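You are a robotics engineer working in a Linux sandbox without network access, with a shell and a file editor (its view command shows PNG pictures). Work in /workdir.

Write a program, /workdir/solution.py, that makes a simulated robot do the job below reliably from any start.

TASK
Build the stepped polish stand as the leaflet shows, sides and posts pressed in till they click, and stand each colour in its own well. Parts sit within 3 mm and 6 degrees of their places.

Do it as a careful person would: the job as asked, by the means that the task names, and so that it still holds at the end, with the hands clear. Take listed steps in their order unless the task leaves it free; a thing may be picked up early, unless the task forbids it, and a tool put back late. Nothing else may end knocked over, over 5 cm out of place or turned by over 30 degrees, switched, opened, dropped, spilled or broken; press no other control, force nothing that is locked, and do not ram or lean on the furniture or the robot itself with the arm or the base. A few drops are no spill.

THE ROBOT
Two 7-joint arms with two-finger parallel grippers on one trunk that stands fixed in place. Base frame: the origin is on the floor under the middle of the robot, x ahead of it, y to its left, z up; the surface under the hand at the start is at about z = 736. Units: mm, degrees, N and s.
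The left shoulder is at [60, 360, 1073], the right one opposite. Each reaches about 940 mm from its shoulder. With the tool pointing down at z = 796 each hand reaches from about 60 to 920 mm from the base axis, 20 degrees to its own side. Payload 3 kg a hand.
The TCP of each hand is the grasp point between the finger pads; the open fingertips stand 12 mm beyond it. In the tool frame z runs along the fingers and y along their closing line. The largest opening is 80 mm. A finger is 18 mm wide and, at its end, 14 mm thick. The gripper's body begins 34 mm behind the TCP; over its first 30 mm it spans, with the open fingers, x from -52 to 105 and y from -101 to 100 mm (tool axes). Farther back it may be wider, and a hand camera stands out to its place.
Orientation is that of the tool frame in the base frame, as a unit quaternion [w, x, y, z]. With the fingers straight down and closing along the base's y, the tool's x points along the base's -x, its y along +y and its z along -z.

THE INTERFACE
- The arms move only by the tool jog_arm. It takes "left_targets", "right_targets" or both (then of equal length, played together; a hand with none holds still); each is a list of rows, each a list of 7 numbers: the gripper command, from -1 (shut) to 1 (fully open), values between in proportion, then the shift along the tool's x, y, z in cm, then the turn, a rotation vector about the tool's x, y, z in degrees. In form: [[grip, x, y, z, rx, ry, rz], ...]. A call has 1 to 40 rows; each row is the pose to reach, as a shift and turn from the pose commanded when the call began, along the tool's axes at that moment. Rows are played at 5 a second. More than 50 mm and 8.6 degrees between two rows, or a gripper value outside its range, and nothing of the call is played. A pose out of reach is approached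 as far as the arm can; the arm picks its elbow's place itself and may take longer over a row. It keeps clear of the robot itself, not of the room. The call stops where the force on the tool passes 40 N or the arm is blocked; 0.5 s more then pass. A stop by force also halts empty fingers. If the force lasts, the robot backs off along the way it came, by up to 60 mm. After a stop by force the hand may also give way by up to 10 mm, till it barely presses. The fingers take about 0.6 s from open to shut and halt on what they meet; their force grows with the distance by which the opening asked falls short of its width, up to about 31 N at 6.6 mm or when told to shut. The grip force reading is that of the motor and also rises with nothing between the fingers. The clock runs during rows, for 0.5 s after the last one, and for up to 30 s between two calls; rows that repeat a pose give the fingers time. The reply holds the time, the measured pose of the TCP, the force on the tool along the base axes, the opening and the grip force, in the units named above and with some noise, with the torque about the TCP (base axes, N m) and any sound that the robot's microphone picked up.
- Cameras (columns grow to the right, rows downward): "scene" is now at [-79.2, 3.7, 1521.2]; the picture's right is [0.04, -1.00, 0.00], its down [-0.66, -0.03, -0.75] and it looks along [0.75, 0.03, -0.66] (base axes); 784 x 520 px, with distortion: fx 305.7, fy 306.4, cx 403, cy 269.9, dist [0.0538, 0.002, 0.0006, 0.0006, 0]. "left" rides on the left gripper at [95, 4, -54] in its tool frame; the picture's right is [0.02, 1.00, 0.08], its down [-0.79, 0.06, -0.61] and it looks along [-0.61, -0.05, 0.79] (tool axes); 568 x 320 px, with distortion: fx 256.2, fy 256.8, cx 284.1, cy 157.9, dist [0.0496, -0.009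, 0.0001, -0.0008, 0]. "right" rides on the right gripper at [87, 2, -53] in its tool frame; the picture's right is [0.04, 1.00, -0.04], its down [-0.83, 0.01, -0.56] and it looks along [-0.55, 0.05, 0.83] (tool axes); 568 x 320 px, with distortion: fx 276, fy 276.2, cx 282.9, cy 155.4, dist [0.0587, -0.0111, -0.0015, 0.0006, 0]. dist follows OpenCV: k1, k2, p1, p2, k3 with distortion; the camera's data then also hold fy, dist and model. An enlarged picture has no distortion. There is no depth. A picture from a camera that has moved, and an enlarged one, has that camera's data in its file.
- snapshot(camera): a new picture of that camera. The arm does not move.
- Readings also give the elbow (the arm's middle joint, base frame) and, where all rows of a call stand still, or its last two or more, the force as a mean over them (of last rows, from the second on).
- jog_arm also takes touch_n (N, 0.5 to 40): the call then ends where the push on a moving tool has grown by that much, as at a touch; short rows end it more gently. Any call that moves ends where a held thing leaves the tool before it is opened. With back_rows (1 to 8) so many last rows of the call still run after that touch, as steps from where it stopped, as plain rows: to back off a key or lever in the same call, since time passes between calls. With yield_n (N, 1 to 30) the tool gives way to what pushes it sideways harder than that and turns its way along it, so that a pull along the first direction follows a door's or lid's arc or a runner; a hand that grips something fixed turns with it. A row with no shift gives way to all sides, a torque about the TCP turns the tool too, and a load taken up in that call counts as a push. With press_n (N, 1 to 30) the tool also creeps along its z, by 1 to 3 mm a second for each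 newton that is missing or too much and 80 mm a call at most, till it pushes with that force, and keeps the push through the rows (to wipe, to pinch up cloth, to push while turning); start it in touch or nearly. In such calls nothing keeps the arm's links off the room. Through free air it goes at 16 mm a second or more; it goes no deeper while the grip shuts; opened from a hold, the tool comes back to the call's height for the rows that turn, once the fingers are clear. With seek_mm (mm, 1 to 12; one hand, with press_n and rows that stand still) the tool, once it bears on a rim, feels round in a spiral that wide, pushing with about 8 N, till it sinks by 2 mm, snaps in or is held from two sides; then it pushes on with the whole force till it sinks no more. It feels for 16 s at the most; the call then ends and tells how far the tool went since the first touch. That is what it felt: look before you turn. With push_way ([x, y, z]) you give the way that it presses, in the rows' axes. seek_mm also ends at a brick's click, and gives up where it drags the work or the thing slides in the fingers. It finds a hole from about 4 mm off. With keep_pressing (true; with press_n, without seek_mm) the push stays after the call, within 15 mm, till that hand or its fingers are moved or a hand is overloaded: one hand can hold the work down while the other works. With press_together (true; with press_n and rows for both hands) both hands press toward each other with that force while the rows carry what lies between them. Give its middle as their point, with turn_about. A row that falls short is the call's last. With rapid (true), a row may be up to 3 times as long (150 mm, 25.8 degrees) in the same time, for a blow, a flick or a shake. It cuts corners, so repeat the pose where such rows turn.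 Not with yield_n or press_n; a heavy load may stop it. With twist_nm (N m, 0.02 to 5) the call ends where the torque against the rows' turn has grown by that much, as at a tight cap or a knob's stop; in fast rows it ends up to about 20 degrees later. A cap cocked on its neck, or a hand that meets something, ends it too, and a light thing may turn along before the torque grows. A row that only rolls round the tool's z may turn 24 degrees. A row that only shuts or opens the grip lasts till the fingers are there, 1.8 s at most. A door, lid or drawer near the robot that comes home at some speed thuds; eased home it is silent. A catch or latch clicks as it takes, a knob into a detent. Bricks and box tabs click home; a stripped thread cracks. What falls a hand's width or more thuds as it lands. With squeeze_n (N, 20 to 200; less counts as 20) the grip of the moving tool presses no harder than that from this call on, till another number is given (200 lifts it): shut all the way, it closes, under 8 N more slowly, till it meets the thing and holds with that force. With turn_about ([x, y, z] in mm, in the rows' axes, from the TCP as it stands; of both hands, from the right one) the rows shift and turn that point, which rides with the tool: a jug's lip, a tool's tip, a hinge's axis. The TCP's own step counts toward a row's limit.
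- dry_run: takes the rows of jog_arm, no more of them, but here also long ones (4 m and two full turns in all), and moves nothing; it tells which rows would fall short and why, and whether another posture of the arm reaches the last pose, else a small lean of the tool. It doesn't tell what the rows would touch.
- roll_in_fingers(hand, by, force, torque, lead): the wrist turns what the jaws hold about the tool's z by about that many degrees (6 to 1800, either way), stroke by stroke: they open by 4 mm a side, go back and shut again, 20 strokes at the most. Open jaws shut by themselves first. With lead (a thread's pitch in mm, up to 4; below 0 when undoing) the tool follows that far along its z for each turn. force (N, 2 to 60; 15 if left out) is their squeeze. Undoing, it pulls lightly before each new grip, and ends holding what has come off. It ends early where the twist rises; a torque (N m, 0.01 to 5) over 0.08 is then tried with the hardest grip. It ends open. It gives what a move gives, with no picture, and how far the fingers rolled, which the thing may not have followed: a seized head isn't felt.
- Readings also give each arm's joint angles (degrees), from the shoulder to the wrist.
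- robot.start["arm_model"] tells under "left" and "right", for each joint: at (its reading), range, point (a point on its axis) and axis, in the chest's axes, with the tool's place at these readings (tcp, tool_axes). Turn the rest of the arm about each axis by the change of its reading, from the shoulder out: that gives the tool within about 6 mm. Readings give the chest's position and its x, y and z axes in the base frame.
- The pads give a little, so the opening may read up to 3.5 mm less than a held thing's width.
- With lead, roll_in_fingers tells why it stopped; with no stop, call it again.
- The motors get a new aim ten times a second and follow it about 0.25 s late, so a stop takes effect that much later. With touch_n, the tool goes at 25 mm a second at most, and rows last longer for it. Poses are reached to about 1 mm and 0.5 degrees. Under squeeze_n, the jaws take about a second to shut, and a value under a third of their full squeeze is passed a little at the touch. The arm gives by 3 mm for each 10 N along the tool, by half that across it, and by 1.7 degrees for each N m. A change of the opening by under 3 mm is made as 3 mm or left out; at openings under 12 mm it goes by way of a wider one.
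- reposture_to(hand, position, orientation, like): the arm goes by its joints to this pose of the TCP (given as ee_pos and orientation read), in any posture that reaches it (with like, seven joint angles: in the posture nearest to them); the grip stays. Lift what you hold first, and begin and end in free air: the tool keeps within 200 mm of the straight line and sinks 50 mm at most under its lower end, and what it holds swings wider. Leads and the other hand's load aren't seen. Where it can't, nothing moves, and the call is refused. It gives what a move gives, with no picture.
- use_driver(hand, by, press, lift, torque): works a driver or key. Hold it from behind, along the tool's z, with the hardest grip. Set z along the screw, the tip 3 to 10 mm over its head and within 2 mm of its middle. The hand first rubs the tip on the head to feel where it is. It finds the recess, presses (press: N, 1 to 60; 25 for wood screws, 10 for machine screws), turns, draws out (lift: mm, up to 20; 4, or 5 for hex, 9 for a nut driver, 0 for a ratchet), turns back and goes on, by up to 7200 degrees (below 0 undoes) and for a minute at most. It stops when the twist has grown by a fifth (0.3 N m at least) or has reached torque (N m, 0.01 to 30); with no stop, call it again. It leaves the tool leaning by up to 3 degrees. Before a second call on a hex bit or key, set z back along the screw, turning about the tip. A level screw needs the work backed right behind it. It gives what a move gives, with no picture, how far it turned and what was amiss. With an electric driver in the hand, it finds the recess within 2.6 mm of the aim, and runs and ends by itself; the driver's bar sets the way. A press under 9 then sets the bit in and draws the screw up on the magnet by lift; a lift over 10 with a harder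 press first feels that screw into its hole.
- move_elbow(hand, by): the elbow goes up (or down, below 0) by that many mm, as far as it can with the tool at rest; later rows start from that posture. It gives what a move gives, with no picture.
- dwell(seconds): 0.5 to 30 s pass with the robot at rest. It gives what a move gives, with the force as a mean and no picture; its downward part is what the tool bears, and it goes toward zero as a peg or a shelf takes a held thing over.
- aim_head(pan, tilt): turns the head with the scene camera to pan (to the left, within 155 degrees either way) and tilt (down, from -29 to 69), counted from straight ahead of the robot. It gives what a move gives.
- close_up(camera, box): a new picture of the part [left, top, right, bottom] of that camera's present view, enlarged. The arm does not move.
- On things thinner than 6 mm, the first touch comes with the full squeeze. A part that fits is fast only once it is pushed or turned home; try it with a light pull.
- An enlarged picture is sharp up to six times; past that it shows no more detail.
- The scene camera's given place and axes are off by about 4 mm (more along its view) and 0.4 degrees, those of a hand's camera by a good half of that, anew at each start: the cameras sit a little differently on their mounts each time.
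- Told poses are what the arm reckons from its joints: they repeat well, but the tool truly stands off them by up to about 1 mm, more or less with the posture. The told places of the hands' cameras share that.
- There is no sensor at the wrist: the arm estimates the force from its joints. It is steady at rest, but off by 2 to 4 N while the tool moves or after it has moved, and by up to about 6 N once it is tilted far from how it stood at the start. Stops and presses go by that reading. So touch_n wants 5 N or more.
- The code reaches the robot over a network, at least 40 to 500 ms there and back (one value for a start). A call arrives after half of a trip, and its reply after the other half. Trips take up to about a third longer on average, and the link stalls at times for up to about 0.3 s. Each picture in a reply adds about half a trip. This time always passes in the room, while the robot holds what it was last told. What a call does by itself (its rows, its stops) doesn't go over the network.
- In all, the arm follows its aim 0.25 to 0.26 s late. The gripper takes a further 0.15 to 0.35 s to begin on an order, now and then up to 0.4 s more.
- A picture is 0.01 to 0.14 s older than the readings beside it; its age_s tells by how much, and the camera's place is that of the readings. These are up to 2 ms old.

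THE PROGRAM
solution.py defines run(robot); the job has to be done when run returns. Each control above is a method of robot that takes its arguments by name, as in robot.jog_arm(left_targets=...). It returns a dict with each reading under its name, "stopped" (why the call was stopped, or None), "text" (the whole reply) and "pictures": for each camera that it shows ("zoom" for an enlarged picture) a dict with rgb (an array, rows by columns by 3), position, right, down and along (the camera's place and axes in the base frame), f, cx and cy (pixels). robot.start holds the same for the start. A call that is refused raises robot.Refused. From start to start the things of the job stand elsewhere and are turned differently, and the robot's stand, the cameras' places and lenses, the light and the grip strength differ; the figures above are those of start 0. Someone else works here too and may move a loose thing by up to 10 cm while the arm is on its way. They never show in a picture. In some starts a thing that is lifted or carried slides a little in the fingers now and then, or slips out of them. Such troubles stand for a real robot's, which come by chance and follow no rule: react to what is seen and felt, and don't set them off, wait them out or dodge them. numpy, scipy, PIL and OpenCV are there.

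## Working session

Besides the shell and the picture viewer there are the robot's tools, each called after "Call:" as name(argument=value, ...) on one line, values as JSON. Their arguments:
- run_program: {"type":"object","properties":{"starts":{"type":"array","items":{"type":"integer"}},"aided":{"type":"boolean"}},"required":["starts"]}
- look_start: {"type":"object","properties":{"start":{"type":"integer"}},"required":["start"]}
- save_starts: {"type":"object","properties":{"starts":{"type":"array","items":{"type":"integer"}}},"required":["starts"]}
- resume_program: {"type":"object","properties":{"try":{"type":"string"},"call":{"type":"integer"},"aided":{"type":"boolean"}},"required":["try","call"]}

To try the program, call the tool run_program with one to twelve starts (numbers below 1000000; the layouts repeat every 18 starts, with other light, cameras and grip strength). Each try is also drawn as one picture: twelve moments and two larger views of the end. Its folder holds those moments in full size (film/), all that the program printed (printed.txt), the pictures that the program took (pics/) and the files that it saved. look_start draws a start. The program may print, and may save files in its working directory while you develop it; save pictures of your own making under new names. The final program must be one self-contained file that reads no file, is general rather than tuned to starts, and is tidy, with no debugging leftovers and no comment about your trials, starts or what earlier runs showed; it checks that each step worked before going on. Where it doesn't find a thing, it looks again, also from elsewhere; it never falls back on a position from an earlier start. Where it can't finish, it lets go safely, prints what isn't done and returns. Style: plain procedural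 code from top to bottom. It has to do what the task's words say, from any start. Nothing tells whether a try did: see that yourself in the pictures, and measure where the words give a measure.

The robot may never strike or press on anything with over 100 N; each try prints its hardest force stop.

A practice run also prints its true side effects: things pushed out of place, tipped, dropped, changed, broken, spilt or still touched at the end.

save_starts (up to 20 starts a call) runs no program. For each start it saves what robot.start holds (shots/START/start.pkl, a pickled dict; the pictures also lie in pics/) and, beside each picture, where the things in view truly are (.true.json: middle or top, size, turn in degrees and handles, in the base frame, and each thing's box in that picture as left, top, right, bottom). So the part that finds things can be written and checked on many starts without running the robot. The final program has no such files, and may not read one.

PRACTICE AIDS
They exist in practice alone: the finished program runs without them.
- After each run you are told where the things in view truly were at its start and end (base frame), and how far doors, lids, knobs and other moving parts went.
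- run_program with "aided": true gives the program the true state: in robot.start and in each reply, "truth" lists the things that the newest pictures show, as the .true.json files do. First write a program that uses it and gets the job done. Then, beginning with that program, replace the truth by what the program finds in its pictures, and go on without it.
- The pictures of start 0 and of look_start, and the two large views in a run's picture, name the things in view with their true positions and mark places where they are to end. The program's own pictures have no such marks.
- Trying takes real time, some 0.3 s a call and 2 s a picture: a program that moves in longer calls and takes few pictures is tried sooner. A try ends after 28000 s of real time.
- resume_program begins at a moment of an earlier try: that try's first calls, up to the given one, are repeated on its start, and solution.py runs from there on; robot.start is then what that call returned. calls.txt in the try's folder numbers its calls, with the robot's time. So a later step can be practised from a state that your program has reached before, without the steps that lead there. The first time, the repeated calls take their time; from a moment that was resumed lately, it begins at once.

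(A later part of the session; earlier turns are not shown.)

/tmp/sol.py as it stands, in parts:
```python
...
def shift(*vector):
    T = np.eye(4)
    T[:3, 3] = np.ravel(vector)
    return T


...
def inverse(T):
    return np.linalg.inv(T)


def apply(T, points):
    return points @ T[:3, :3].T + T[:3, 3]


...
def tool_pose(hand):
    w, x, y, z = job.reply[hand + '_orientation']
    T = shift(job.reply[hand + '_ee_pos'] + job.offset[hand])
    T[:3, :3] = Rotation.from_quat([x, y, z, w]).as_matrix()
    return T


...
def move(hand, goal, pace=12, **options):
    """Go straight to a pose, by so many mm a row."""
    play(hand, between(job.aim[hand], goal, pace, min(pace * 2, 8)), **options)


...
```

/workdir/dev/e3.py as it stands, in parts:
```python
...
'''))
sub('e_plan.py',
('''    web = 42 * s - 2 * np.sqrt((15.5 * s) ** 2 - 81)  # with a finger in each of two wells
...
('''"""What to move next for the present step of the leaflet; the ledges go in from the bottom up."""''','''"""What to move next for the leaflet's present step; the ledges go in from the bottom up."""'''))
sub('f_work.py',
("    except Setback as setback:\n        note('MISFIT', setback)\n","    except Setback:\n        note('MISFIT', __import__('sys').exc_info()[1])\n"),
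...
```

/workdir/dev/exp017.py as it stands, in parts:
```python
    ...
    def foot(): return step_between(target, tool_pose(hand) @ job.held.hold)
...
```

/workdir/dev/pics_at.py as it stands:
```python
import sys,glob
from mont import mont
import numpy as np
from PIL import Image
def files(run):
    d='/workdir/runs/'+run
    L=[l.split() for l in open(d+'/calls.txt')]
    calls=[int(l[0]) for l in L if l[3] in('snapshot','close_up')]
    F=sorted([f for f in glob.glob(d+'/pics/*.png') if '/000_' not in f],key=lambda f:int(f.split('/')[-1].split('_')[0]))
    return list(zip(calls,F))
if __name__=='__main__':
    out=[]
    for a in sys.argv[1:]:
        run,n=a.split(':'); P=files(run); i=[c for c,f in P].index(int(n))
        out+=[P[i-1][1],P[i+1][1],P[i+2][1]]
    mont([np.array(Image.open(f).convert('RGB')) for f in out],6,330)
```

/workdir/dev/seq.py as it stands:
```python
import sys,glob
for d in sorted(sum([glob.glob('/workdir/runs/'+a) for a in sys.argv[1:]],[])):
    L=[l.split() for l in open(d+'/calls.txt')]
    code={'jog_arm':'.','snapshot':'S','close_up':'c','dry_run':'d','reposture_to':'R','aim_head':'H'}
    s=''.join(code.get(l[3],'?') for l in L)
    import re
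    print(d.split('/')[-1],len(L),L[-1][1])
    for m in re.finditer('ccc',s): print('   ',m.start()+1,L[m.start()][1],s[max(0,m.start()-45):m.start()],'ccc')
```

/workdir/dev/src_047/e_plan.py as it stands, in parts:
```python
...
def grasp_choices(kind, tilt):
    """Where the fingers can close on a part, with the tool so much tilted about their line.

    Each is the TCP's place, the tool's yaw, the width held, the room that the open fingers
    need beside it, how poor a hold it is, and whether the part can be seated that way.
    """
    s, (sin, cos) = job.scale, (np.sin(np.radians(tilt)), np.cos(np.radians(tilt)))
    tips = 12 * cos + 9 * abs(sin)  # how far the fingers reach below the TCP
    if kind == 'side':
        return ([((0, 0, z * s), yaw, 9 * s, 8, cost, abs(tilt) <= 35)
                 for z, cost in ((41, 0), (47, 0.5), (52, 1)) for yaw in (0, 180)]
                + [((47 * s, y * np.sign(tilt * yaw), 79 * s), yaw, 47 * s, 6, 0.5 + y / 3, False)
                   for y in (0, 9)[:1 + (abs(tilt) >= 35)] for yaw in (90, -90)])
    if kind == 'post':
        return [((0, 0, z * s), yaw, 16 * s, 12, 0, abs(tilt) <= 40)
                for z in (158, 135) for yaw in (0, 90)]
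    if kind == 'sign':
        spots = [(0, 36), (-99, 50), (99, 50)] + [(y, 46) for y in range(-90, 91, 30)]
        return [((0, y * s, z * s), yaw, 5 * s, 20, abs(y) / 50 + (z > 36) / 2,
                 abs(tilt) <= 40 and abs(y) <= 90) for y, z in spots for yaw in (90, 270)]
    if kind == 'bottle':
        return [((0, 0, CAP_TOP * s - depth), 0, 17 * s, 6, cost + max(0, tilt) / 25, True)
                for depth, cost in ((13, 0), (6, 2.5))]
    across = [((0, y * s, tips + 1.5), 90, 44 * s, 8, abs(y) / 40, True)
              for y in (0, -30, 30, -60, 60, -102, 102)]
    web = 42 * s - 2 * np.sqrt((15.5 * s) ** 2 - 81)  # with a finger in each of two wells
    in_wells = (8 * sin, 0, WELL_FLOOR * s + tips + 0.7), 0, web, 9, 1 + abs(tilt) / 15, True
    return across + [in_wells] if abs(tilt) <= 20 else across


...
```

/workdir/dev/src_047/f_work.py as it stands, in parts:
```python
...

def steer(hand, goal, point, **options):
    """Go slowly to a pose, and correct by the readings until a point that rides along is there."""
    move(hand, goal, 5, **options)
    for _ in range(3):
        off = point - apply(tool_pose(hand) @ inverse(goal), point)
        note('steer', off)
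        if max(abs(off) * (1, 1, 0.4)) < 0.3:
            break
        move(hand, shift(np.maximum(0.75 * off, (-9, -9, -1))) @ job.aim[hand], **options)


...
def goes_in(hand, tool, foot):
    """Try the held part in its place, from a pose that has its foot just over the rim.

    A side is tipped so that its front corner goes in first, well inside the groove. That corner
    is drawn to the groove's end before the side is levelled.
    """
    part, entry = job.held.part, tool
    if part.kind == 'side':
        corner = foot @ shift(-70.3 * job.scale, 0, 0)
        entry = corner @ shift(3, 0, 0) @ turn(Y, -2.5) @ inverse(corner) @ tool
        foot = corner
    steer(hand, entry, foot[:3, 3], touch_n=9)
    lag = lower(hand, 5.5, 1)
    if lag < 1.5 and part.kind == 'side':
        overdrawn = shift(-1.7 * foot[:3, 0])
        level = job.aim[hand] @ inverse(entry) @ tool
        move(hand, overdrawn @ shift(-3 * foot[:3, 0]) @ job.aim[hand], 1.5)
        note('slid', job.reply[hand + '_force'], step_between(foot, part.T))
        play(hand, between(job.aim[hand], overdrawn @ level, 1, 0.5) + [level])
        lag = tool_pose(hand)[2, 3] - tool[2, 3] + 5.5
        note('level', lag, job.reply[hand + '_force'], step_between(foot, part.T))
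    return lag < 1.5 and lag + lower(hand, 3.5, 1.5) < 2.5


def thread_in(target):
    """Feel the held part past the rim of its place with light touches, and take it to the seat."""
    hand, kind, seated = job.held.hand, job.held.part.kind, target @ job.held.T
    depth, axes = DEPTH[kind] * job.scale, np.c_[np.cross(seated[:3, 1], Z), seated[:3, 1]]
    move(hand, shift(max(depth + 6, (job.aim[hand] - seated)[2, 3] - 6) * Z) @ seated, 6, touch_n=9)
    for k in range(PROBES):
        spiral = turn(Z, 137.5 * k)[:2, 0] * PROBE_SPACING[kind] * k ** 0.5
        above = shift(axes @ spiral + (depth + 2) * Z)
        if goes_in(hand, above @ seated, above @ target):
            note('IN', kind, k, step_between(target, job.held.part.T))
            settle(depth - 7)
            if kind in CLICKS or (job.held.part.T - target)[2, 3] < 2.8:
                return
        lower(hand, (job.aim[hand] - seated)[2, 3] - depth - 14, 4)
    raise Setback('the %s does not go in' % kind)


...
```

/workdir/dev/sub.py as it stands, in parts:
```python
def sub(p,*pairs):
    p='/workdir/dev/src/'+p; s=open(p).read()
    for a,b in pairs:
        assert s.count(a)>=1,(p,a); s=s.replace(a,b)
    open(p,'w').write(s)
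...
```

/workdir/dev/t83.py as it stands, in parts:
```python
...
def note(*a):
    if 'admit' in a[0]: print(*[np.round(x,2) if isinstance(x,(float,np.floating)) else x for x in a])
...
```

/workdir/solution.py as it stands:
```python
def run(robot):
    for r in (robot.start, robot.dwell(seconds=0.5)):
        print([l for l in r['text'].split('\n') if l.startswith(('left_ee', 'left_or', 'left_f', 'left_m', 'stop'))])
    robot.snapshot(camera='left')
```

```bash
cd /workdir/dev
cat > t98.py <<'E'
import glob,re,numpy as np
for d in sorted(glob.glob('/workdir/runs/02[78]_*')+glob.glob('/workdir/runs/03[39]_*')):
    L=open(d+'/printed.txt').read().split('\n')
    if len(L)<50:
        f=glob.glob(d+'/*.txt'); f=[x for x in f if 'calls' not in x and 'printed' not in x]
        if not f: continue
        L=open(f[0]).read().split('\n')
    out=[];cur=None
    for l in L:
        if 'PLAN' in l: cur=l; st=[]
        elif cur and 'steer' in l: st.append(float(re.findall(r'-?\d+\.?\d*',l.split('steer')[1])[2]))
        elif cur and 'gap' in l:
            if 'ledge' in cur:
                w=float(cur.split(' w ')[1].split()[0]); t=float(cur.split('tilt ')[1].split()[0])
                out.append('%s%d:%s/F%s'%('web' if w<20 else 'acr',t,','.join('%.1f'%x for x in st),l.split(',')[-1].strip(' ]')))
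            cur=None
    print(d[-13:],' '.join(out))
E
python3 t98.py | cut -c1-200
```

```text
s/027_start23 acr0:0.3,0.3,0.6/F-0.6 web0:0.1/F-1.4 web-20:-0.5,0.7,-0.2/F1.7 web-30:0.0,0.0,-0.1/F-0.3 web-30:0.6/F-0.2 web-30:-0.9,0.3,-0.1/F-0.6 web-30:-0.4/F0.1
s/027_start26 acr5:-0.0,-0.0,-0.0/F1.6 web0:-0.2/F2.0 acr40:0.8,-0.5,0.6/F1.9 web-30:0.4,0.1,0.4/F0.9 web-30:0.5/F2.3
s/027_start27 acr0:0.3,0.1,-0.8/F2.7 acr0:0.1/F2.2 web-10:-0.6,-0.1/F3.5 acr40:-0.3/F1.0 web-30:0.5,-0.2/F-1.7 web-30:-0.7,0.4,-0.7/F-1.0 web-30:0.1/F-0.6 web-30:0.4,0.4,0.3/F-0.1 web-20:-1.7,-0.4,-0.
s/027_start29 acr0:0.3/F0.6 web0:-0.4/F-0.5 web-20:-0.6/F2.4 web-30:-0.4,-0.6,-0.5/F-0.2 web-30:-0.4,0.4/F-0.5 web-30:-1.1,0.7,0.6/F-1.3 web-30:-0.1,-0.2,-0.0/F-1.0 web-20:-0.3,-1.0,0.8/F-0.4 web-10:-
s/027_start31 acr0:0.2/F-1.4 web-10:0.2,0.0,0.2/F-0.6 web-20:-0.4,0.6,-0.4/F0.5 web-30:0.8,0.6,-0.1/F0.2 web-30:0.8,0.7,-0.4/F0.7 web-30:1.1,0.2,0.3/F0.2 web-30:1.4,0.2,0.2/F-0.7 web-10:0.7,0.7,-0.4/F
s/027_start33 acr0:0.1,0.1,-0.1/F-0.5 web0:0.1/F-0.4 acr40:0.5,0.7,-0.1/F2.2 web-30:0.9,1.2,0.1/F-0.9 web-30:0.6,0.4,0.1/F1.0 web-30:-0.6,-1.0,-0.1/F1.4 web-30:1.5,-0.0,-0.0/F2.7 web-30:0.6,0.5,-0.5/F
s/027_start34 acr0:-0.6/F0.6 web0:-0.1,-0.3,-0.1/F0.5 web-20:-0.1,-0.4,0.0/F3.2 web-30:-0.2/F0.2 web-30:0.5/F0.3 web-30:0.5/F0.3 web-30:0.1,-0.2/F0.4 web-30:-0.1,-0.3,-0.3/F1.5 web-20:0.2,0.2,-0.0/F0.
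s/027_start35 
/028_start109 acr-5:0.1,0.1,0.1/F-0.9 acr0:-1.0,0.3,0.4/F1.9 web-15:0.1/F2.2 web-20:-0.5,-0.5,0.3/F3.2 web-30:-0.6,0.3,0.1/F2.0 web-30:-0.5,-0.1,-0.1/F0.6 web-30:1.1,0.9,0.4/F-2.3 web-30:-0.3,-0.4,0.5
/028_start111 acr0:0.1/F-0.1 web0:-0.5,-0.3,-0.1/F3.8 web-20:-0.1,-0.1,-0.1/F-0.7 web-20:-0.7,-0.5,0.1/F3.2 web-30:0.1,0.1,0.1/F0.2 web-30:0.7/F0.9 web-30:-0.2,0.6/F1.5 web-30:-0.2,-0.5,-0.0/F1.0 web-
/028_start114 acr-5:-0.6,-1.0,-0.0/F-0.3 web-20:-0.3,-0.3,0.4/F1.5 web-10:-0.2/F3.2 web-20:-1.1,-0.2,-0.2/F2.7 web-30:0.2,0.3,0.2/F2.9 web-30:0.5,0.3,-0.7/F1.2 web-30:-0.2,-0.5,-0.2/F2.9 web-30:-0.2/F
/028_start115 acr0:0.3/F0.9 web0:-0.1,-0.0,-0.0/F2.1 acr40:0.3,0.1,-0.1/F0.8 web-30:-0.1/F1.1 web-40:0.2,-0.3,-0.1/F0.7 web-40:0.0,-0.3/F1.0 web-30:-0.2,0.2,-0.1/F1.8 web-20:-0.1,-0.1,-0.3/F-0.3 web-1
/028_start116 acr5:-1.0,-0.0,-0.0/F0.6 web0:-0.7/F-0.2 acr35:-1.3,-0.4/F1.1 web-30:-0.4,-0.8,0.1/F0.8
/028_start118 acr0:0.5,-0.8,0.3/F-0.3 web0:-0.1,0.0,0.0/F0.1 web-20:-0.2,-0.0,-0.0/F3.0 web-30:-0.1,-0.1,-0.1/F-1.1 web-30:-0.3,-0.6,0.3/F-1.9 web-40:-0.4,0.2/F-0.9 web-30:-0.3/F0.1 web-20:-0.7,-0.0,-
/028_start120 acr0:0.1,0.3/F1.6 web-10:0.5,0.3,0.7/F4.1 web-20:0.6,0.6,-0.5/F2.8 web-30:0.2,-0.1,-0.2/F0.7 web-30:-0.1,-0.3,0.9/F0.1 web-30:-0.3,1.0,-0.4/F-0.6 web-30:-0.0,-0.2/F0.9 web-20:-0.2,-0.1/F
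/028_start124 acr0:-0.3,-0.2,0.6/F-1.1 web0:-0.1,0.1,0.1/F-0.9 web-20:0.2,0.0,0.0/F-2.7 web-30:0.5/F-1.3 web-30:0.1/F1.7 web-30:0.0,-0.1,-0.1/F-0.9 web-30:-0.5/F0.5 web-20:1.3,-0.5/F-3.0 web-20:0.1,-0
/033_start198 acr0:0.1,-0.0/F1.7 web0:-0.2,-0.0/F0.9 acr40:0.4,0.4,0.1/F0.1 web-30:-0.2,-0.4,0.5/F0.5 web-30:0.7/F0.6 web-30:0.5/F1.4 web-30:0.2,0.2,0.1/F0.0 web-20:0.3,0.1,0.2/F-0.9 web-30:0.2,0.0,-0
/033_start200 acr5:-0.2,-0.3/F-0.1 web0:-0.1,-0.1,-0.2/F2.8 acr40:0.4,0.2/F-1.0 web-30:-0.3,-0.5,0.7/F0.5 web-30:-0.8,0.1,0.6/F-1.2 web-30:-0.0,0.3,0.1/F0.0 web-30:0.2,0.0/F-0.3 web-20:-0.5,0.5,-0.5/F
/033_start202 acr0:-0.1,-0.1,-0.4/F1.0 web-10:0.4,0.5,0.4/F1.5 acr40:0.6,0.2,0.5/F0.3 web-30:-0.1/F-1.0 web-30:-0.1,-0.3,-0.2/F-0.9 web-30:-0.8,-0.0/F-1.2 web-30:-0.3,-0.6,0.1/F-1.5 web-30:-0.4,0.8,-0
/033_start203 acr5:0.2/F-0.8 web0:-0.3,0.0/F-0.2 web-20:-0.0,-0.4,-0.3/F0.5 web-30:-0.8,-1.1,-0.1/F0.2 web-30:-1.4,0.1/F0.9 web-30:0.7,0.2/F-1.5 web-30:-0.0,-0.0/F-1.3 web-30:-1.1,-0.1,-0.1/F-1.3 web-
/033_start204 acr-5:-0.1,-0.4,-0.2/F1.7 web-15:0.1,-0.0,0.1/F0.8 web-10:-0.0,-0.0,0.3/F-0.5 web-20:0.1,-0.1,0.1/F3.4 web-30:0.7,-0.3/F2.7 web-30:0.1/F1.7 web-30:0.1/F1.8 web-30:-0.3,-0.1,0.0/F2.1 web-
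/033_start206 acr0:-0.2,-0.4,-0.4/F2.0 web0:-0.4/F0.4 acr40:-0.4/F1.5 acr40:-0.8,0.3,0.3/F0.4 web20:-0.0,-0.1/F1.4 web20:0.0/F-0.7 web20:0.2,-0.1,0.1/F-0.4 web20:0.7,-0.5,-0.4/F-0.3 web-10:0.1,0.2,0.0
/033_start207 acr0:-0.1,-0.1,-0.1/F1.9 web-10:-0.3,-0.5,-0.2/F0.2 acr40:-1.1,-0.1,-0.2/F0.8 web-30:-0.8,-1.2,0.4/F1.1 web-30:-1.1,0.0,-0.5/F0.4 web-30:0.1,-0.0,0.1/F0.3 web-30:-0.0,-0.2/F1.9 web-20:-1
/033_start209 acr0:0.2,0.0/F0.9 web0:-0.5,0.2,0.4/F0.5 web-20:-0.4,-0.5,0.6/F1.0 web-30:-0.9,0.1,0.1/F0.1 web-30:-0.9,0.6,-0.6/F2.3 web-30:-0.3,-0.3/F-0.4 web-30:1.0,-0.4,-0.3/F0.7 web-20:0.3,1.1,-0.5
/033_start211 acr-5:-1.2,0.4,0.1/F2.6 acr30:0.4,0.5,-0.4/F0.1 web-10:-1.0,-0.1/F3.1 web-20:-0.8,0.2,0.1/F2.5 web-30:0.5/F-1.1 web-30:1.3,-0.0,0.1/F-1.0 web-30:1.1,-0.3,0.1/F0.1 web-30:0.9,0.8,-0.6/F-1
/033_start212 acr0:0.2,0.1,-0.0/F-1.1 web0:-0.1,0.1/F1.0 acr40:0.7,-0.5,-0.4/F-0.4 web20:-1.3,-0.0/F2.7 web-30:-0.2,0.3/F1.1 web-30:0.1,0.2,0.2/F1.3 web-30:0.4,0.4,-0.7/F3.1 web-20:-0.1/F1.4 web-30:0.
/033_start213 acr0:-0.3,-0.5,-0.6/F-0.3 web0:0.1,-0.1/F-0.9 web-20:-0.8,0.4,0.2/F-0.6 web-30:-0.8,0.5/F0.0 web-30:-0.9,-0.0/F0.2 web-30:-0.2,-0.6,-0.6/F0.2 web-30:-0.7,-0.8,0.4/F0.7 web-30:-0.4,-0.6,0
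/033_start215 acr0:0.3,0.2/F0.4 web0:0.3,0.2,-0.1/F1.4 web-20:-0.0,-0.0,-0.1/F1.0 web-40:-0.6,0.3/F-2.1 web-30:0.1,0.3,0.4/F0.2 web-30:-0.8,-0.2,0.9/F-1.0 web-30:-0.6,0.3/F-1.0 web-20:0.4,0.4,-0.5/F1.
/039_start530 acr5:-0.4,-0.1,0.6/F2.3 web0:-0.0,-0.2/F1.6 acr40:0.2,0.0,0.2/F2.6 acr40:0.1,-0.1,-0.1/F3.0 web20:-0.6/F3.3 web-30:-0.3,-0.4,0.3/F3.1 web20:-0.5,0.4,0.5/F2.4 web20:-0.5,-0.2,-0.3/F3.1 we
```

```bash
cd /workdir/dev; cat ../runs/047_start644/printed.txt; python3 seq.py 047_start644; grep -h "Setback" ../runs/03[468]_*/printed.txt ../runs/04[27]_*/printed.txt | cut -c1-70 | sed 's/row [0-9]*/row N/' | sort | uniq -c | sort -rn
```

```text
Setback: stopped in row 8 (left hand): the force on the tool changed by as much as was asked; the commanded pose now lies on the row's line, as far along as the tool got
047_start644 662 1147.8
    16 50.6 ..Scc.S.S..S.S. ccc
    252 477.3 .Sc............Sd.S........Sc..............S. ccc
    286 535.3 .........S.cccd.S......Sc...d.Sc............. ccc
    298 558.6 ccd.S......Sc...d.Sc.............cccd.S...... ccc
    660 1147.5 ....Sc............Sd.S.......Sc............S. ccc
     22 Setback: no way was found to fetch the right post
     19 Setback: no way was found to fetch the bottom ledge
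     18 Setback: the left arm fell short
     16 Setback: the ledge is not in the fingers
     15 Setback: no way was found to fetch the bottle 2 of the bottom ledge
     13 Setback: there is no clear way for the left hand
     10 Setback: the bottle is not in the fingers
      9 Setback: the post does not lie as expected
      6 Setback: the ledge does not lie as expected
      5 Setback: stopped in row N (left hand): the force on the tool changed b
      3 Setback: the side is not in the fingers
      2 Setback: the post is not in the fingers
      1 Setback: the sign does not lie as expected
      1 Setback: the side does not lie as expected
      1 Setback: the left post does not look seated
      1 Setback: stopped in row N (left hand): the force on the tool passed it
      1 Setback: stopped in row N (left hand): the force on the tool changed 
      1 Setback: no way was found to fetch the bottle 1 of the bottom ledge
      1 Setback: a ledge is no longer where it was
      1 Setback: a bottle is no longer where it was
```

```bash
cd /workdir/dev; sed -n 225,335p ../runs/047_start644/calls.txt | sed 's/ s jog_arm//' | paste -sd'|' | fold -w 200; export OMP_NUM_THREADS=1; (python3 replay.py 047_start644 266 > /tmp/rp644.log 2>&1 &)
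```

```text
225 439.4 s snapshot|226 440.4|227 442.7|228 443.5|229 444.3|230 445.1|231 446.2|232 448.0|233 452.6|234 452.7 s snapshot|235 452.8 s close_up|236 457.4|237 458.8|238 459.5|239 460.3|240 461.1|241 462
.9|242 464.1|243 465.0|244 466.0|245 467.0|246 468.0|247 468.9|248 470.3|249 472.3|250 472.4 s snapshot|251 477.2|252 477.3 s close_up|253 477.4 s close_up|254 477.5 s close_up|255 481.9 s dry_run|256
 487.5|257 487.6 s snapshot|258 488.5|259 490.7|260 491.5|261 493.2|262 494.9|263 499.0|264 499.1 s snapshot|265 499.2 s close_up|266 504.1|267 505.8|268 507.1|269 510.3 s dry_run|270 514.5|271 514.6 
s snapshot|272 514.7 s close_up|273 519.4|274 520.4|275 521.4|276 522.4|277 523.4|278 524.3|279 525.3|280 526.3|281 527.3|282 528.1|283 529.2|284 531.2|285 535.2|286 535.3 s close_up|287 535.4 s close
_up|288 535.5 s close_up|289 540.2 s dry_run|290 545.8|291 545.9 s snapshot|292 546.8|293 549.4|294 550.1|295 552.1|296 554.7|297 558.5|298 558.6 s close_up|299 558.7 s close_up|300 558.8 s close_up|3
01 563.3 s dry_run|302 569.0|303 569.0 s snapshot|304 570.0|305 572.2|306 573.4|307 575.1|308 579.8|309 579.8 s snapshot|310 579.9 s close_up|311 584.8|312 586.2|313 587.0|314 587.8|315 588.5|316 590.
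3|317 591.5|318 592.5|319 593.5|320 594.2|321 595.2|322 597.2|323 597.2 s snapshot|324 599.4 s dry_run|325 604.2|326 604.3 s snapshot|327 605.3|328 607.7|329 608.5|330 609.3|331 610.7|332 612.5|333 61
5.8|334 615.8 s snapshot|335 615.9 s close_up
```

Call:
resume_program(try="047_start648", call=263)

```text
start 648: the program ran to its end; ended at 483 s after 2 calls; force stops 1, the hardest at 383 N; side effects: polish shelf is still touched; picture: runs/053_start648/film.png
truly, at the start (base frame, mm): header sign middle [829.0, 290.0, 768.0], turned 92.0 degrees; bottle ledge middle [613.0, 293.0, 750.0], turned 83.0 degrees; black tester bottle middle [692.0, -127.0, 779.0], turned 102.0 degrees; beige tester bottle middle [729.0, -305.0, 779.0], turned -9.0 degrees; pink tester bottle middle [607.0, -124.0, 779.0], turned -77.0 degrees; red tester bottle middle [729.0, -115.0, 779.0], turned 50.0 degrees; bottle ledge middle [692.0, 281.0, 750.0], turned 90.0 degrees; teal tester bottle middle [671.0, -259.0, 779.0], turned -120.0 degrees; yellow tester bottle middle [676.0, -312.0, 779.0], turned -32.0 degrees; blue tester bottle middle [637.0, -290.0, 779.0], turned 62.0 degrees; purple tester bottle middle [733.0, -254.0, 779.0], turned 60.0 degrees; bottle ledge middle [768.0, 280.0, 750.0], turned 96.0 degrees; green tester bottle middle [723.0, -176.0, 779.0], turned 109.0 degrees; white tester bottle middle [634.0, -241.0, 779.0], turned -39.0 degrees; brown tester bottle middle [676.0, -172.0, 779.0], turned -115.0 degrees; orange tester bottle middle [638.0, -195.0, 779.0], turned 77.0 degrees
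truly, at the end (base frame, mm): header sign middle [820.0, 38.0, 931.0], turned 93.0 degrees; bottle ledge middle [695.0, 34.0, 781.0], turned 93.0 degrees; black tester bottle middle [692.0, -127.0, 779.0], turned 102.0 degrees; beige tester bottle middle [729.0, -305.0, 779.0], turned -9.0 degrees; pink tester bottle middle [607.0, -124.0, 779.0], turned -77.0 degrees; red tester bottle middle [729.0, -114.0, 779.0], turned 50.0 degrees; bottle ledge middle [693.0, 281.0, 750.0], turned 90.0 degrees; teal tester bottle middle [671.0, -259.0, 779.0], turned -120.0 degrees; yellow tester bottle middle [676.0, -311.0, 779.0], turned -32.0 degrees; blue tester bottle middle [638.0, -290.0, 779.0], turned 62.0 degrees; purple tester bottle middle [733.0, -254.0, 779.0], turned 60.0 degrees; bottle ledge middle [740.0, 34.0, 837.0], turned 93.0 degrees; green tester bottle middle [723.0, -176.0, 779.0], turned 109.0 degrees; white tester bottle middle [634.0, -241.0, 779.0], turned -39.0 degrees; brown tester bottle middle [676.0, -172.0, 779.0], turned -115.0 degrees; orange tester bottle middle [639.0, -195.0, 779.0], turned 77.0 degrees
['left_ee_pos: [740.2, 34.4, 847.0]', 'left_orientation: [0.003, -0.023, 1.0, -0.003]', 'left_force: [1.7, 0.9, 1.6]', 'left_moment: [-0.23, 0.04, -0.09]', 'left_finger_gap: 15.6', 'left_finger_force: 22.7', 'stops so far: 1, the hardest at 383 N', "stopped in row 4 (left hand): the force on the tool changed by as much as was asked; the commanded pose now lies on the row's line, as far along as the tool got"]
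['left_ee_pos: [740.0, 34.3, 847.0]', 'left_orientation: [0.003, -0.023, 1.0, -0.003]', 'left_force: [1.6, 1.1, 1.2]', 'left_mean force: [1.57, 1.13, 1.46]', 'left_moment: [-0.13, 0.06, -0.12]', 'left_finger_gap: 15.6', 'left_finger_force: 22.8', 'stops so far: 1, the hardest at 383 N']
```

```bash
cd /workdir/dev; cat > /tmp/ed.py <<'E'
from sub import *
sub('f_work.py',
('''def steer(hand, goal, point, **options):
    """Go slowly to a pose, and correct by the readings until a point that rides along is there."""
    move(hand, goal, 5, **options)
    for _ in range(3):
        off = point - apply(tool_pose(hand) @ inverse(goal), point)
        note('steer', off)
        if max(abs(off) * (1, 1, 0.4)) < 0.3:
            break
        move(hand, shift(np.maximum(0.75 * off, (-9, -9, -1))) @ job.aim[hand], **options)
''','''def steer(hand, goal, point, sink=0.0, **options):
    """Go slowly to a pose, and correct by the readings until a point that rides along is there.

    A hand that stays too high may be resting on something, so no more than sink of that counts.
    """
    move(hand, goal, 5, **options)
    for _ in range(3):
        off = np.maximum(point - apply(tool_pose(hand) @ inverse(goal), point), (-12, -12, -sink))
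        note('steer', off)
        if max(abs(off) * (1, 1, 0.4)) < 0.3:
            break
        move(hand, shift(0.75 * off) @ job.aim[hand], **options)
'''),
("steer(hand, entry, foot[:3, 3], touch_n=9)","steer(hand, entry, foot[:3, 3], sink=1.3, touch_n=9)"),
("""    move(hand, shift(max(depth + 6, (job.aim[hand] - seated)[2, 3] - 6) * Z) @ seated, 6, touch_n=9)
""","""    if kind != 'ledge':  # a ledge comes down at a slant, clear of the step behind it
        height = max(depth + 6, (job.aim[hand] - seated)[2, 3] - 6)
        move(hand, shift(height * Z) @ seated, 6, touch_n=9)
"""))
sub('e_plan.py',
("(0, y * s, tips + 1.5)","(0, y * s, tips + 2.3)"),
("""    in_wells = (8 * sin, 0, WELL_FLOOR * s + tips + 0.7), 0, web, 9, 1 + abs(tilt) / 15, True
""","""    under = 2.5 - 5 * abs(sin)  # room under the fingertips
    in_wells = (8 * sin, 0, WELL_FLOOR * s + under + tips), 0, web, 9, 1 + abs(tilt) / 15, True
"""))
E
PYTHONPATH=. python3 /tmp/ed.py; python3 build.py; python3 lint.py; awk 'length>100' ../solution.py; grep -c "note(" ../solution.py; tail -30 /tmp/rp644.log | cut -c1-200
export OMP_NUM_THREADS=1; (python3 t11.py 20 0 1 2 3 4 5 6 7 8 > /tmp/p1.log 2>&1 &); python3 t11.py 20 9 10 11 12 13 14 15 16 17 > /tmp/p2.log 2>&1; sleep 20; wc -l /tmp/p?.log; grep -i "ledge " /tmp/p1.log | grep -v bottle | cut -c1-120 | head -40
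```

```text
2279 lines
unused set()
0
stand 0.89 [-0.11  0.   -0.22 -0.05] [ 0.78  0.24  0.83 -0.31] [-0.14 -0.47 -0.08] 95.1
after 0.86 [ 0.15 -0.07  0.08  0.14 -0.09 -0.01] left left post
PLAN sign left cost 0.83 at [ 0.   0.  34.3] tilt -5.0 w 4.76 None
[225] left off [1. 0.]
pick look 0.83 [ 0.25 -0.68 -0.    0.    0.    0.24]
steer [-0.  0.  0.]
gap 4.76 4.76 slack [-0. -0.  0.  0.  0. -0.] [0.0, 0.0, 0.0]
[234] left off [0.3 0.2]
[235] zoom
in hand 0.91 1.83 0.5 94.55
   slip [43.65 38.79] [ 0.    0.48  0.06  0.05 -0.1   0.13] foot [ 0.46 -0.06 -0.06]
stand 0.86 [ 0.03 -0.36 -0.22 -0.06] [ 0.81 -0.09  0.79 -0.34] [-0.15 -0.47 -0.08] 95.09
[250] left off [1.5 0.3]
stand 0.94 [-0.   -0.07 -0.1   0.01] [ 0.8  -0.13  0.79 -0.33] [-0.15 -0.47 -0.09] 95.08
after 0.86 [ 0.14 19.    0.01  0.01  0.03 -0.11] left sign
[252] zoom
[253] zoom
[254] zoom
stand from head 0.87 [-0.84  0.23  0.    0.    0.    0.  ]
after 0.91 [ 0.63 -1.19  0.19  0.08 -0.63 -0.06] scene sign
PLAN bottom ledge left cost 0.81 at [ 0.   0.  13.5] tilt -0.0 w 41.93 None
[257] left off [0.7 0.2]
pick look 0.95 [ 0.93 -0.37  0.51  0.    0.    0.08]
steer [0. 0. 0.]
gap 41.93 41.93 slack [-0. -0.  0.  0. -0. -0.] [0.0, 0.0, 0.0]
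[264] left off [0.8 0.3]
[265] zoom
in hand 0.97 41.35 0.97 93.89
   slip [73.1  66.23] [ 0.2   0.52 -0.75 -0.02 -0.05  0.11] foot [-0.52 -0.19  0.75]
stand 0.92 [ 1.5   0.1   0.05 -0.36] [ 1.51  0.18  0.81 -0.7 ] [-0.15 -0.47 -0.09] 95.08
   9 /tmp/p1.log
   9 /tmp/p2.log
  18 total
```

```bash
cd /workdir/dev; cut -c1-330 /tmp/p1.log /tmp/p2.log; rm -rf src_054; cp -r src src_054; cat src/d_survey.py
```

```text
== 0 2 side:r2.9/w8 side>:r2.9/w44 side:r1.3/w8 post:r2.8/w15 post:r1.1/w15 sign:l3.3/w5 ledg:l0.8/w41 ledg:l1.8/w17 ledg:l4.9/w41 bott:l1.8d bott:l3.0d bott:r4.7s bott:r4.1d bott:r1.3d bott:r2.5d bott:r1.9d bott:r1.4d bott:r0.9d bott:r2.4d bott:r2.3d bott:r1.2d  46s
== 1 -12 sign>:r10.8/w5 side:r2.3/w9 side:r3.0/w9 post:r0.7/w15 post:r0.5/w15 sign:r2.1/w5 ledg:l1.4/w43 ledg:l3.1/w17 ledg:l6.9/w17 bott:r4.2d bott:r2.6d bott:r3.2d bott:r3.2d bott:r1.5d bott:r2.0d bott:r2.1d bott:r1.1d bott:r1.0d bott:r2.0d bott:r2.1d bott:r1.4d  49s
== 2 3 side:r3.9/w9 side:r5.0/w9 post:r4.8/w15 post:r2.0/w15 sign:l1.7/w5 ledg:l0.8/w42 ledg:l1.6/w17 ledg:l4.9/w42 bott:r2.4d bott:l2.7d bott:l3.3d bott:r3.1d bott:r1.3d bott:r2.5d bott:r2.4d bott:r1.2d bott:r0.8d bott:r2.3d bott:r2.2d bott:r1.2d  47s
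== 3 3 side>:r1.7/w47(9s) side:l0.6/w9 side>:r3.1/w47 side:r1.7/w9 post:r4.2/w16 post:r1.1/w16 sign:l2.6/w5 ledg:l0.8/w44 ledg:l1.6/w17 ledg:l4.6/w17 bott:l3.5d bott:l4.7s bott:r4.3d bott:l2.6d bott:l0.8d bott:l1.9d bott:r1.7d bott:r1.2d bott:r0.8d bott:r1.7d bott:r1.6d bott:r1.0d  53s
== 4 -8 sign>:l5.0/w5 side:r2.8/w8 side>:r2.2/w44 side:r1.3/w8 post:r0.8/w15 post:r0.5/w15 sign:r0.9/w5 ledg:l1.1/w41 ledg:l2.6/w17 ledg:l6.0/w41 bott:l4.5s bott:l2.6d bott:r2.9d bott:l3.6d bott:r1.4d bott:r2.4d bott:r2.3d bott:r1.4d bott:r1.3d bott:r2.2d bott:r2.2d bott:r1.3d  50s
== 5 2 side:r4.9/w9 side:r6.1/w9 post:r5.2/w16 post:r1.1/w16 sign:l2.6/w5 ledg:l0.8/w43 ledg:l1.6/w17 ledg:l4.9/w43 bott:l4.0d bott:r4.5d bott:r2.4d bott:r1.9d bott:r1.1d bott:l2.1d bott:r1.7d bott:r1.4d bott:r0.8d bott:r2.0d bott:r1.9d bott:r1.1d  45s
== 6 -13 sign>:r12.4/w5 side:r3.3/w9 side>:r2.2/w45 side:r1.2/w9 post:r0.8/w15 post:r0.5/w15 sign:r2.1/w5 ledg:l2.0/w42 ledg:l3.9/w17 ledg>:l8.7/w17 ledg:r5.6/w17 bott:l4.3d bott:r2.1d bott:r4.5d bott:r2.4d bott:r1.3d bott:r2.2d bott:r2.0d bott:r1.3d bott:r0.8d bott:r2.2d bott:r2.3d bott:r1.4d  49s
== 7 12 side:r5.1/w9 side>:l3.9/w45 side:l0.8/w9 post:r4.1/w15 post>:r1.5/w15 post:l0.4/w15 sign:l0.5/w5 ledg:l0.8/w42 ledg:l1.6/w17 ledg:l4.8/w42 bott:l5.4d bott:l4.7d bott:r5.2d bott:l2.8d bott:l2.0d bott:r2.2d bott:r1.7d bott:r1.5d bott:r1.3d bott:r2.3d bott:r1.8d bott:r1.2d  56s
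== 8 31 side:l3.4/w8 side:l2.5/w8 post:l1.1/w15 post:l2.9/w15 sign:l0.5/w5 ledg:l0.9/w41 ledg:l1.6/w17 ledg:l4.9/w41 bott:l6.1s bott:l4.3d bott:l5.9s bott:l6.3d bott:l1.3d bott:l2.5d bott:l3.2d bott:l1.8d bott:l1.2d bott:l2.3d bott:l2.3d bott:l1.9d  43s
== 9 -7 sign>:l5.6/w5 side:r2.7/w9 side:r2.9/w9 post:r1.0/w15 post:r0.6/w15 sign:r1.5/w5 ledg:l1.0/w42 ledg:l2.5/w17 ledg:l5.6/w42 bott:r1.8d bott:l3.6d bott:r2.9d bott:r2.5d bott:r0.9d bott:r2.2d bott:r2.3d bott:r1.5d bott:l0.8d bott:r2.1d bott:r2.1d bott:r1.3d  46s
== 10 13 side>:r3.2/w46 side:l1.0/w9 side>:l10.3/w46 side:l1.4/w9 post>:r1.5/w16 post:l0.5/w16 post>:r3.2/w16 post:l0.8/w16 sign:l1.2/w5 ledg:l0.8/w44 ledg:l1.6/w17 ledg:l4.8/w44 bott:l2.3d bott:l2.2d bott:r3.7d bott:r5.8d bott:l1.5d bott:r2.6d bott:r1.9d bott:l2.0d bott:l0.9d bott:r2.0d bott:r1.6d bott:r1.6d  58s
== 11 14 side>:l2.3/w46 side:l0.7/w9 side>:l7.2/w46 side:l1.5/w9 post>:r1.5/w16 post:l0.5/w16 post>:r3.2/w16 post:l0.8/w16 sign:l1.0/w5 ledg:l0.8/w43 ledg:l1.6/w17 ledg:l4.8/w43 bott:l6.1d bott:l2.4d bott:l6.1d bott:r3.0d bott:l2.5d bott:r2.6d bott:r2.1d bott:r2.0d bott:l1.0d bott:r2.0d bott:r1.6d bott:r1.3d  55s
== 12 -8 sign>:l4.9/w5 side:r2.4/w8 side:r3.7/w8 post:r1.7/w15 post:r0.6/w15 sign:r1.8/w5 ledg:l1.0/w41 ledg:l2.6/w17 ledg>:l7.6/w41 ledg:l6.4/w41 bott:r3.0d bott:l4.8s bott:r4.5d bott:r4.9s bott:r1.2d bott:r2.3d bott:r2.3d bott:r1.4d bott:l1.1d bott:r2.3d bott:r2.2d bott:r1.3d  54s
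== 13 -10 sign>:l5.2/w5 side:r2.9/w9 side>:r2.2/w45 side:r1.3/w9 post:r0.9/w15 post:r0.5/w15 sign:r1.0/w5 ledg:l1.9/w42 ledg:l3.0/w17 ledg:l6.9/w17 bott:r1.2d bott:r3.7d bott:r5.1d bott:l4.4d bott:r1.2d bott:r2.1d bott:r2.0d bott:r1.3d bott:r0.8d bott:r2.1d bott:r2.0d bott:r1.3d  50s
== 14 14 side>:l2.1/w45(9s) side:l0.6/w9 side>:l3.7/w45 side:l1.5/w9 post:r3.0/w15 post>:r1.8/w15 post:l0.4/w15 sign:l0.8/w5 ledg:l0.8/w42 ledg:l1.6/w17 ledg:l4.8/w42 bott:l4.2d bott:l3.6d bott:r2.8d bott:r2.5d bott:r1.9d bott:r2.7d bott:r2.2d bott:r1.6d bott:l1.2d bott:l2.2d bott:l2.2d bott:r1.2d  61s
== 15 5 side:r3.3/w9 side>:r2.7/w46 side:l0.6/w9 post:r1.4/w16 post>:r1.4/w16 post:l0.6/w16 sign:l2.5/w5 ledg:l0.8/w43 ledg:l1.7/w17 ledg:l4.9/w43 bott:r3.5d bott:r2.7d bott:l2.5d bott:r1.9d bott:l1.1d bott:l2.1d bott:r1.7d bott:r1.6d bott:r1.3d bott:l2.0d bott:r1.9d bott:r1.1d  50s
== 16 -2 sign>:l7.2/w5 side:r2.8/w9 side:r3.8/w9 post:r4.0/w16 post:r1.1/w16 sign:r4.2/w5 ledg:l0.9/w43 ledg:l2.1/w17 ledg:l4.7/w17 bott:r2.2d bott:r2.1d bott:r2.4d bott:r3.0d bott:r1.0d bott:l1.8d bott:r2.0d bott:r1.4d bott:r1.2d bott:r1.9d bott:r1.7d bott:r1.1d  39s
== 17 10 side:r4.1/w9 side>:r3.3/w46 side:l0.7/w9 post:r2.2/w16 post>:r1.1/w16 post:l0.4/w16 sign:l0.7/w5 ledg:l0.8/w43 ledg:l1.6/w17 ledg:l4.8/w43 bott:r2.2d bott:l4.3d bott:r4.5d bott:l2.3d bott:r1.4d bott:l2.3d bott:l2.0d bott:r1.6d bott:r1.0d bott:r1.9d bott:r1.8d bott:r1.1d  56s


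# ---------------------------------------------------------------- the stand and its places

KIT = {'ledge': 3, 'sign': 1, 'bottle': 12, 'side': 2, 'post': 2}
CLICKS = ('side', 'post')


def leaflet_steps():
    """The places to fill, as one list for each step of the leaflet."""
    def slot(name, kind, *offset, on=None):
        return Record(name=name, kind=kind, offset=np.array(offset, float), on=on, part=None,
                      colour=None)

    ends, tiers = (('left', 1), ('right', -1)), ('bottom', 'middle', 'top')
    sides = [slot(end + ' side', 'side', GROOVE_X, s * GROOVE_Y, SEAT_FLOOR) for end, s in ends]
    posts = [slot(end + ' post', 'post', SOCKET_X, s * SOCKET_Y, SEAT_FLOOR) for end, s in ends]
    sign = [slot('sign', 'sign', SOCKET_X, 0, SEAT_FLOOR + FORK_FLOOR)]
    ledges = [slot(tier + ' ledge', 'ledge', GROOVE_X + x, 0, SEAT_FLOOR + z)
              for tier, (x, z) in zip(tiers, STEPS)]
    rows = [[slot('bottle %d of the %s' % (k + 1, ledge.name), 'bottle', 0, y, WELL_FLOOR, on=ledge)
             for k, y in enumerate(WELLS_Y)] for ledge in ledges[::-1]]
    return [sides, posts, sign, ledges] + rows


def seat_of(slot):
    return (slot.on.part if slot.on else job.base).T @ shift(slot.offset * job.scale)


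def stand():
    return [job.base] + [part for part in job.parts if part.placed]


def loose(kinds=KIT):
    return [part for part in job.parts if part.kind in kinds and not part.placed]


def missing(kind):
    return KIT[kind] - sum(part.kind == kind for part in job.parts)


def empty(slots):
    return [slot for slot in slots if slot.part is None]


def upright(part):
    return part.T[2, 2] > 0.99


def on_mat(x, y, z=0.0):
    return apply(job.mat, np.array([x, y, z]))


# ---------------------------------------------------------------- getting to know the work

# The rounds of a search: whether fallen parts are looked for, and the further looks that each
# hand takes for it, as a place on its half of the mat and the hand's roll.
SEARCHES = ((False, ((0, 270, 30), (40, 250, 125))),
            (True, ((40, 40, 100), (-130, 270, 125), (-130, 60, 70), (0, 120, -80))),
            (True, ()))


def look_at(hand, point, roll, height):
    park(OTHER[hand])
    travel(hand, viewpoint(hand, point, -roll * OWN_SIDE[hand], height), 80)
    return snapshot(hand)


def get_bearings():
    """Find the base and the leaflet, and calibrate the three cameras on the base."""
    park_both()
    job.parts, job.wide = [], snapshot('scene')
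    job.base, view = find_base(job.wide)
    if job.base is None:
        pan, tilt = job.robot.start['head pan, tilt'] + job.random.uniform((-20, -10), (20, 10))
        job.reply = job.robot.aim_head(pan=float(pan), tilt=float(tilt))
        raise Setback('the base was not found')
    job.parts, job.mat = [job.base], job.base.T
    look_at_leaflet()
    views = [look_at(hand, on_mat(0, 0), roll, 240) for hand in HANDS for roll in (115, -75)]
    if calibrate(job.base, [view] + views) < 0.7:
        raise Setback('the pictures of the base do not agree')
    job.mat = job.base.T
    job.grasps = {kind: grasps_of(kind) for kind in KIT}


def colour_of(part, points, views):
    """The colour that the head's camera sees at points of a part; None if they are hidden."""
    for view in views:
        pixels = project(view, points)
        seen = in_picture(view, pixels) & ~hidden(points, view, part)
        if view.camera == 'scene' and seen.mean() > 0.6:
            return np.median(view.image[cells(view, pixels[seen])], 0)
    return None


def disc(radius):
    return np.vstack([ring(0, 0, share * radius, 10)[:, :3] for share in (0.3, 0.65, 1)])


def look_at_leaflet():
    """Find the leaflet, and note the colour that its view from above shows in each well."""
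    park_both()
    view = close_up(job.wide, np.array([on_mat(130, -370), on_mat(130, 370), on_mat(420, 0, 280)]))
    job.parts = [part for part in job.parts if part.kind != 'leaflet']
    leaflet = find_leaflet(view)
    if leaflet is None:
        raise Setback('the leaflet was not found')
    job.parts.append(leaflet)
    for slot in job.slots:
        if slot.on and slot.colour is None and len(job.parts) > 2:
            x, y, _ = (slot.on.offset + slot.offset + disc(5)).T
            slot.colour = colour_of(leaflet, apply(leaflet.T, on_chart(x, y)), [view])


def look_from_head():
    """Close pictures of the mat's middle, right and left, with the hands out of the way."""
    park_both()
    return [close_up(job.wide, apply(job.mat, grid((-185, 100), (y - 170, y + 170), (0, 225))))
            for y in (0, -270, 270)]


def follow_stand(views):
    """Bring the stand's pose up to date, also if it has been moved."""
    known = job.base.T
    score = refit(stand(), views)
    if score < 0.55:
        near = [shifted(known @ turn(Z, yaw), (120, 120, 0), 5) for yaw in range(-30, 31, 3)]
        carry_along(stand(), best_poses('base', np.concatenate(near), views[0], 5, 1)[0])
        score = refit(stand(), views)
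    note('stand from head', score, step_between(known, job.base.T))
    if score < 0.45:
        carry_along(stand(), known)
        raise Setback('the stand was not found')


def is_seated(slot, view):
    """Fit a placed part to the picture, and tell whether that shows it in its seat."""
    part, seat = slot.part, seat_of(slot)
    if part.kind == 'sign':  # it can lie anywhere along its forks
        along = np.array([seat @ shift(0, y, 0) for y in range(-30, 31)])
        seat = best_poses('sign', along, view, 1.2, 1)[0]
    part.T = seat
    fit([part], [view], seat, (1, 1, 0.5, 0.5, 0.5, 0.5))
    score = support([part], [view])  #D
    distance, angle = apart(seat, part.T)
    if view.camera != 'scene' or distance > 1.2 or score < 0.5 or part.kind == 'sign': note('after', score, step_between(seat_of(slot), part.T), view.camera, slot.name)  #D
    return distance < 2.5 and angle < 5 and not refuted([part], [view], 0.65)


def check_stand(view):
    """Whether every placed part is seen in its seat, by the head or else by a hand.

    If not, the last one that was placed of them counts as loose again; it may hide the others.
    """
    bearers = [slot.on for slot in job.slots if slot.part]
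    doubted = [slot for slot in job.slots if slot.part and slot.kind not in CLICKS
               and slot not in bearers and not is_seated(slot, view)]
    if doubted:
        hand = min(HANDS, key=lambda hand: np.linalg.norm(job.base.T[:3, 3] - SHOULDER[hand]))
        view = look_at(hand, job.base.T[:3, 3] + 70 * Z, -45, 210)
        look_at_stand(view)
        doubted = [slot for slot in doubted if not is_seated(slot, view)]
    if doubted:
        slot = max(doubted, key=lambda slot: slot.filled_at)
        note('UNSEATED', slot.name, len(doubted))
        slot.part.placed, slot.part = False, None
    return not doubted


def search(views):
    """Forget the loose parts that have left their places, and look for all that is missing.

    Parts to which no way was found may have been seen wrongly; they get all the looks anew.
    """
    held = job.held and job.held.part
    doubted, job.doubted = [] if held else job.doubted, []
    job.parts = [part for part in job.parts if part not in loose() or part is held
                 or not (part in doubted or is_gone(part, views))]
    for fallen, lookouts in SEARCHES:
        if not any(map(missing, KIT)):
            break
        views = views + [look_at(hand, on_mat(x, y * OWN_SIDE[hand]), roll, 260) for hand in HANDS
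                         if not held or hand != job.held.hand for x, y, roll in lookouts]
        for kind in filter(missing, KIT) if fallen or not doubted else ():
            find(kind, views, fallen)
        note('missing', {kind: missing(kind) for kind in KIT if missing(kind)})


def survey():
    """Bring all that is known of the table up to date."""
    views = look_from_head()
    follow_stand(views)
    search(views)
    while not (job.held or any(map(missing, KIT)) or check_stand(views[0])):
        search(views)
    for bottle in loose(['bottle']):
        if bottle.colour is None and upright(bottle):
            top = apply(bottle.T, (disc(6) + CAP_TOP * Z) * job.scale)
            bottle.colour = colour_of(bottle, top, views)
    job.floor, job.disturbed = job.mat[2, 3] - 9, False


def shades(things):
    """Tinge and lightness of the things' colours, each against that of all; nan if not seen."""
    logs = np.log([[np.nan] * 3 if thing.colour is None else thing.colour + 12 for thing in things])
    logs -= np.nanmean(logs, 0)
    light = logs.mean(1, keepdims=True)
    return np.c_[(logs - light) / np.nanstd(logs - light), light / np.nanstd(light)]


def parts_for(slot):
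    """The loose parts that belong in a place."""
    if slot.kind != 'bottle':
        return loose([slot.kind])
    wells = [well for well in job.slots if well.kind == 'bottle']
    bottles = [part for part in job.parts if part.kind == 'bottle']
    unlike = np.nan_to_num(((shades(wells)[:, None] - shades(bottles)) ** 2).sum(-1))
    unlike -= 1000 * np.array([[well.part is bottle for bottle in bottles] for well in wells])
    return [bottles[b] for w, b in zip(*linear_sum_assignment(unlike))
            if wells[w] is slot and bottles[b].colour is not None]


def begin(robot):
    vars(job).clear()
    job.robot, job.reply, job.pan = robot, robot.start, robot.start['head pan, tilt'][0]
    job.correction = {camera: np.eye(4) for camera in CAMERAS}
    job.offset = {camera: np.zeros(3) for camera in CAMERAS}
    job.aim = {hand: tool_pose(hand) for hand in HANDS}
    job.opening = {hand: 80.0 for hand in HANDS}
    job.mount = {hand: inverse(tool_pose(hand)) @ camera_pose(robot.start['pictures'][hand])
                 for hand in HANDS}
    job.parts, job.doubted, job.tried, job.attempts = [], [], [], []
    job.scale, job.clicked = 1.0, False
    job.held = job.way_back = job.base = job.grasps = None
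    job.random, job.steps = np.random.default_rng(0), leaflet_steps()
    job.slots = sum(job.steps, [])
    job.floor = 940  # nothing on the table is taller; the table itself once the parts are known
```

```bash
cd /workdir/dev; python3 -c "import ast;ast.parse(open('../solution.py').read())"; grep -c "note(" ../solution.py; tail -15 ../solution.py
```

```text
0
        except (Setback, job.robot.Refused) as setback:
            print('While letting go:', setback)


def run(robot):
    begin(robot)
    while have_patience():
        try:
            build()
            return
        except (Setback, robot.Refused) as setback:
            print('Setback:', setback)
    give_up()
    for slot in empty(job.slots):
        print('Not done: the ' + slot.name)
```

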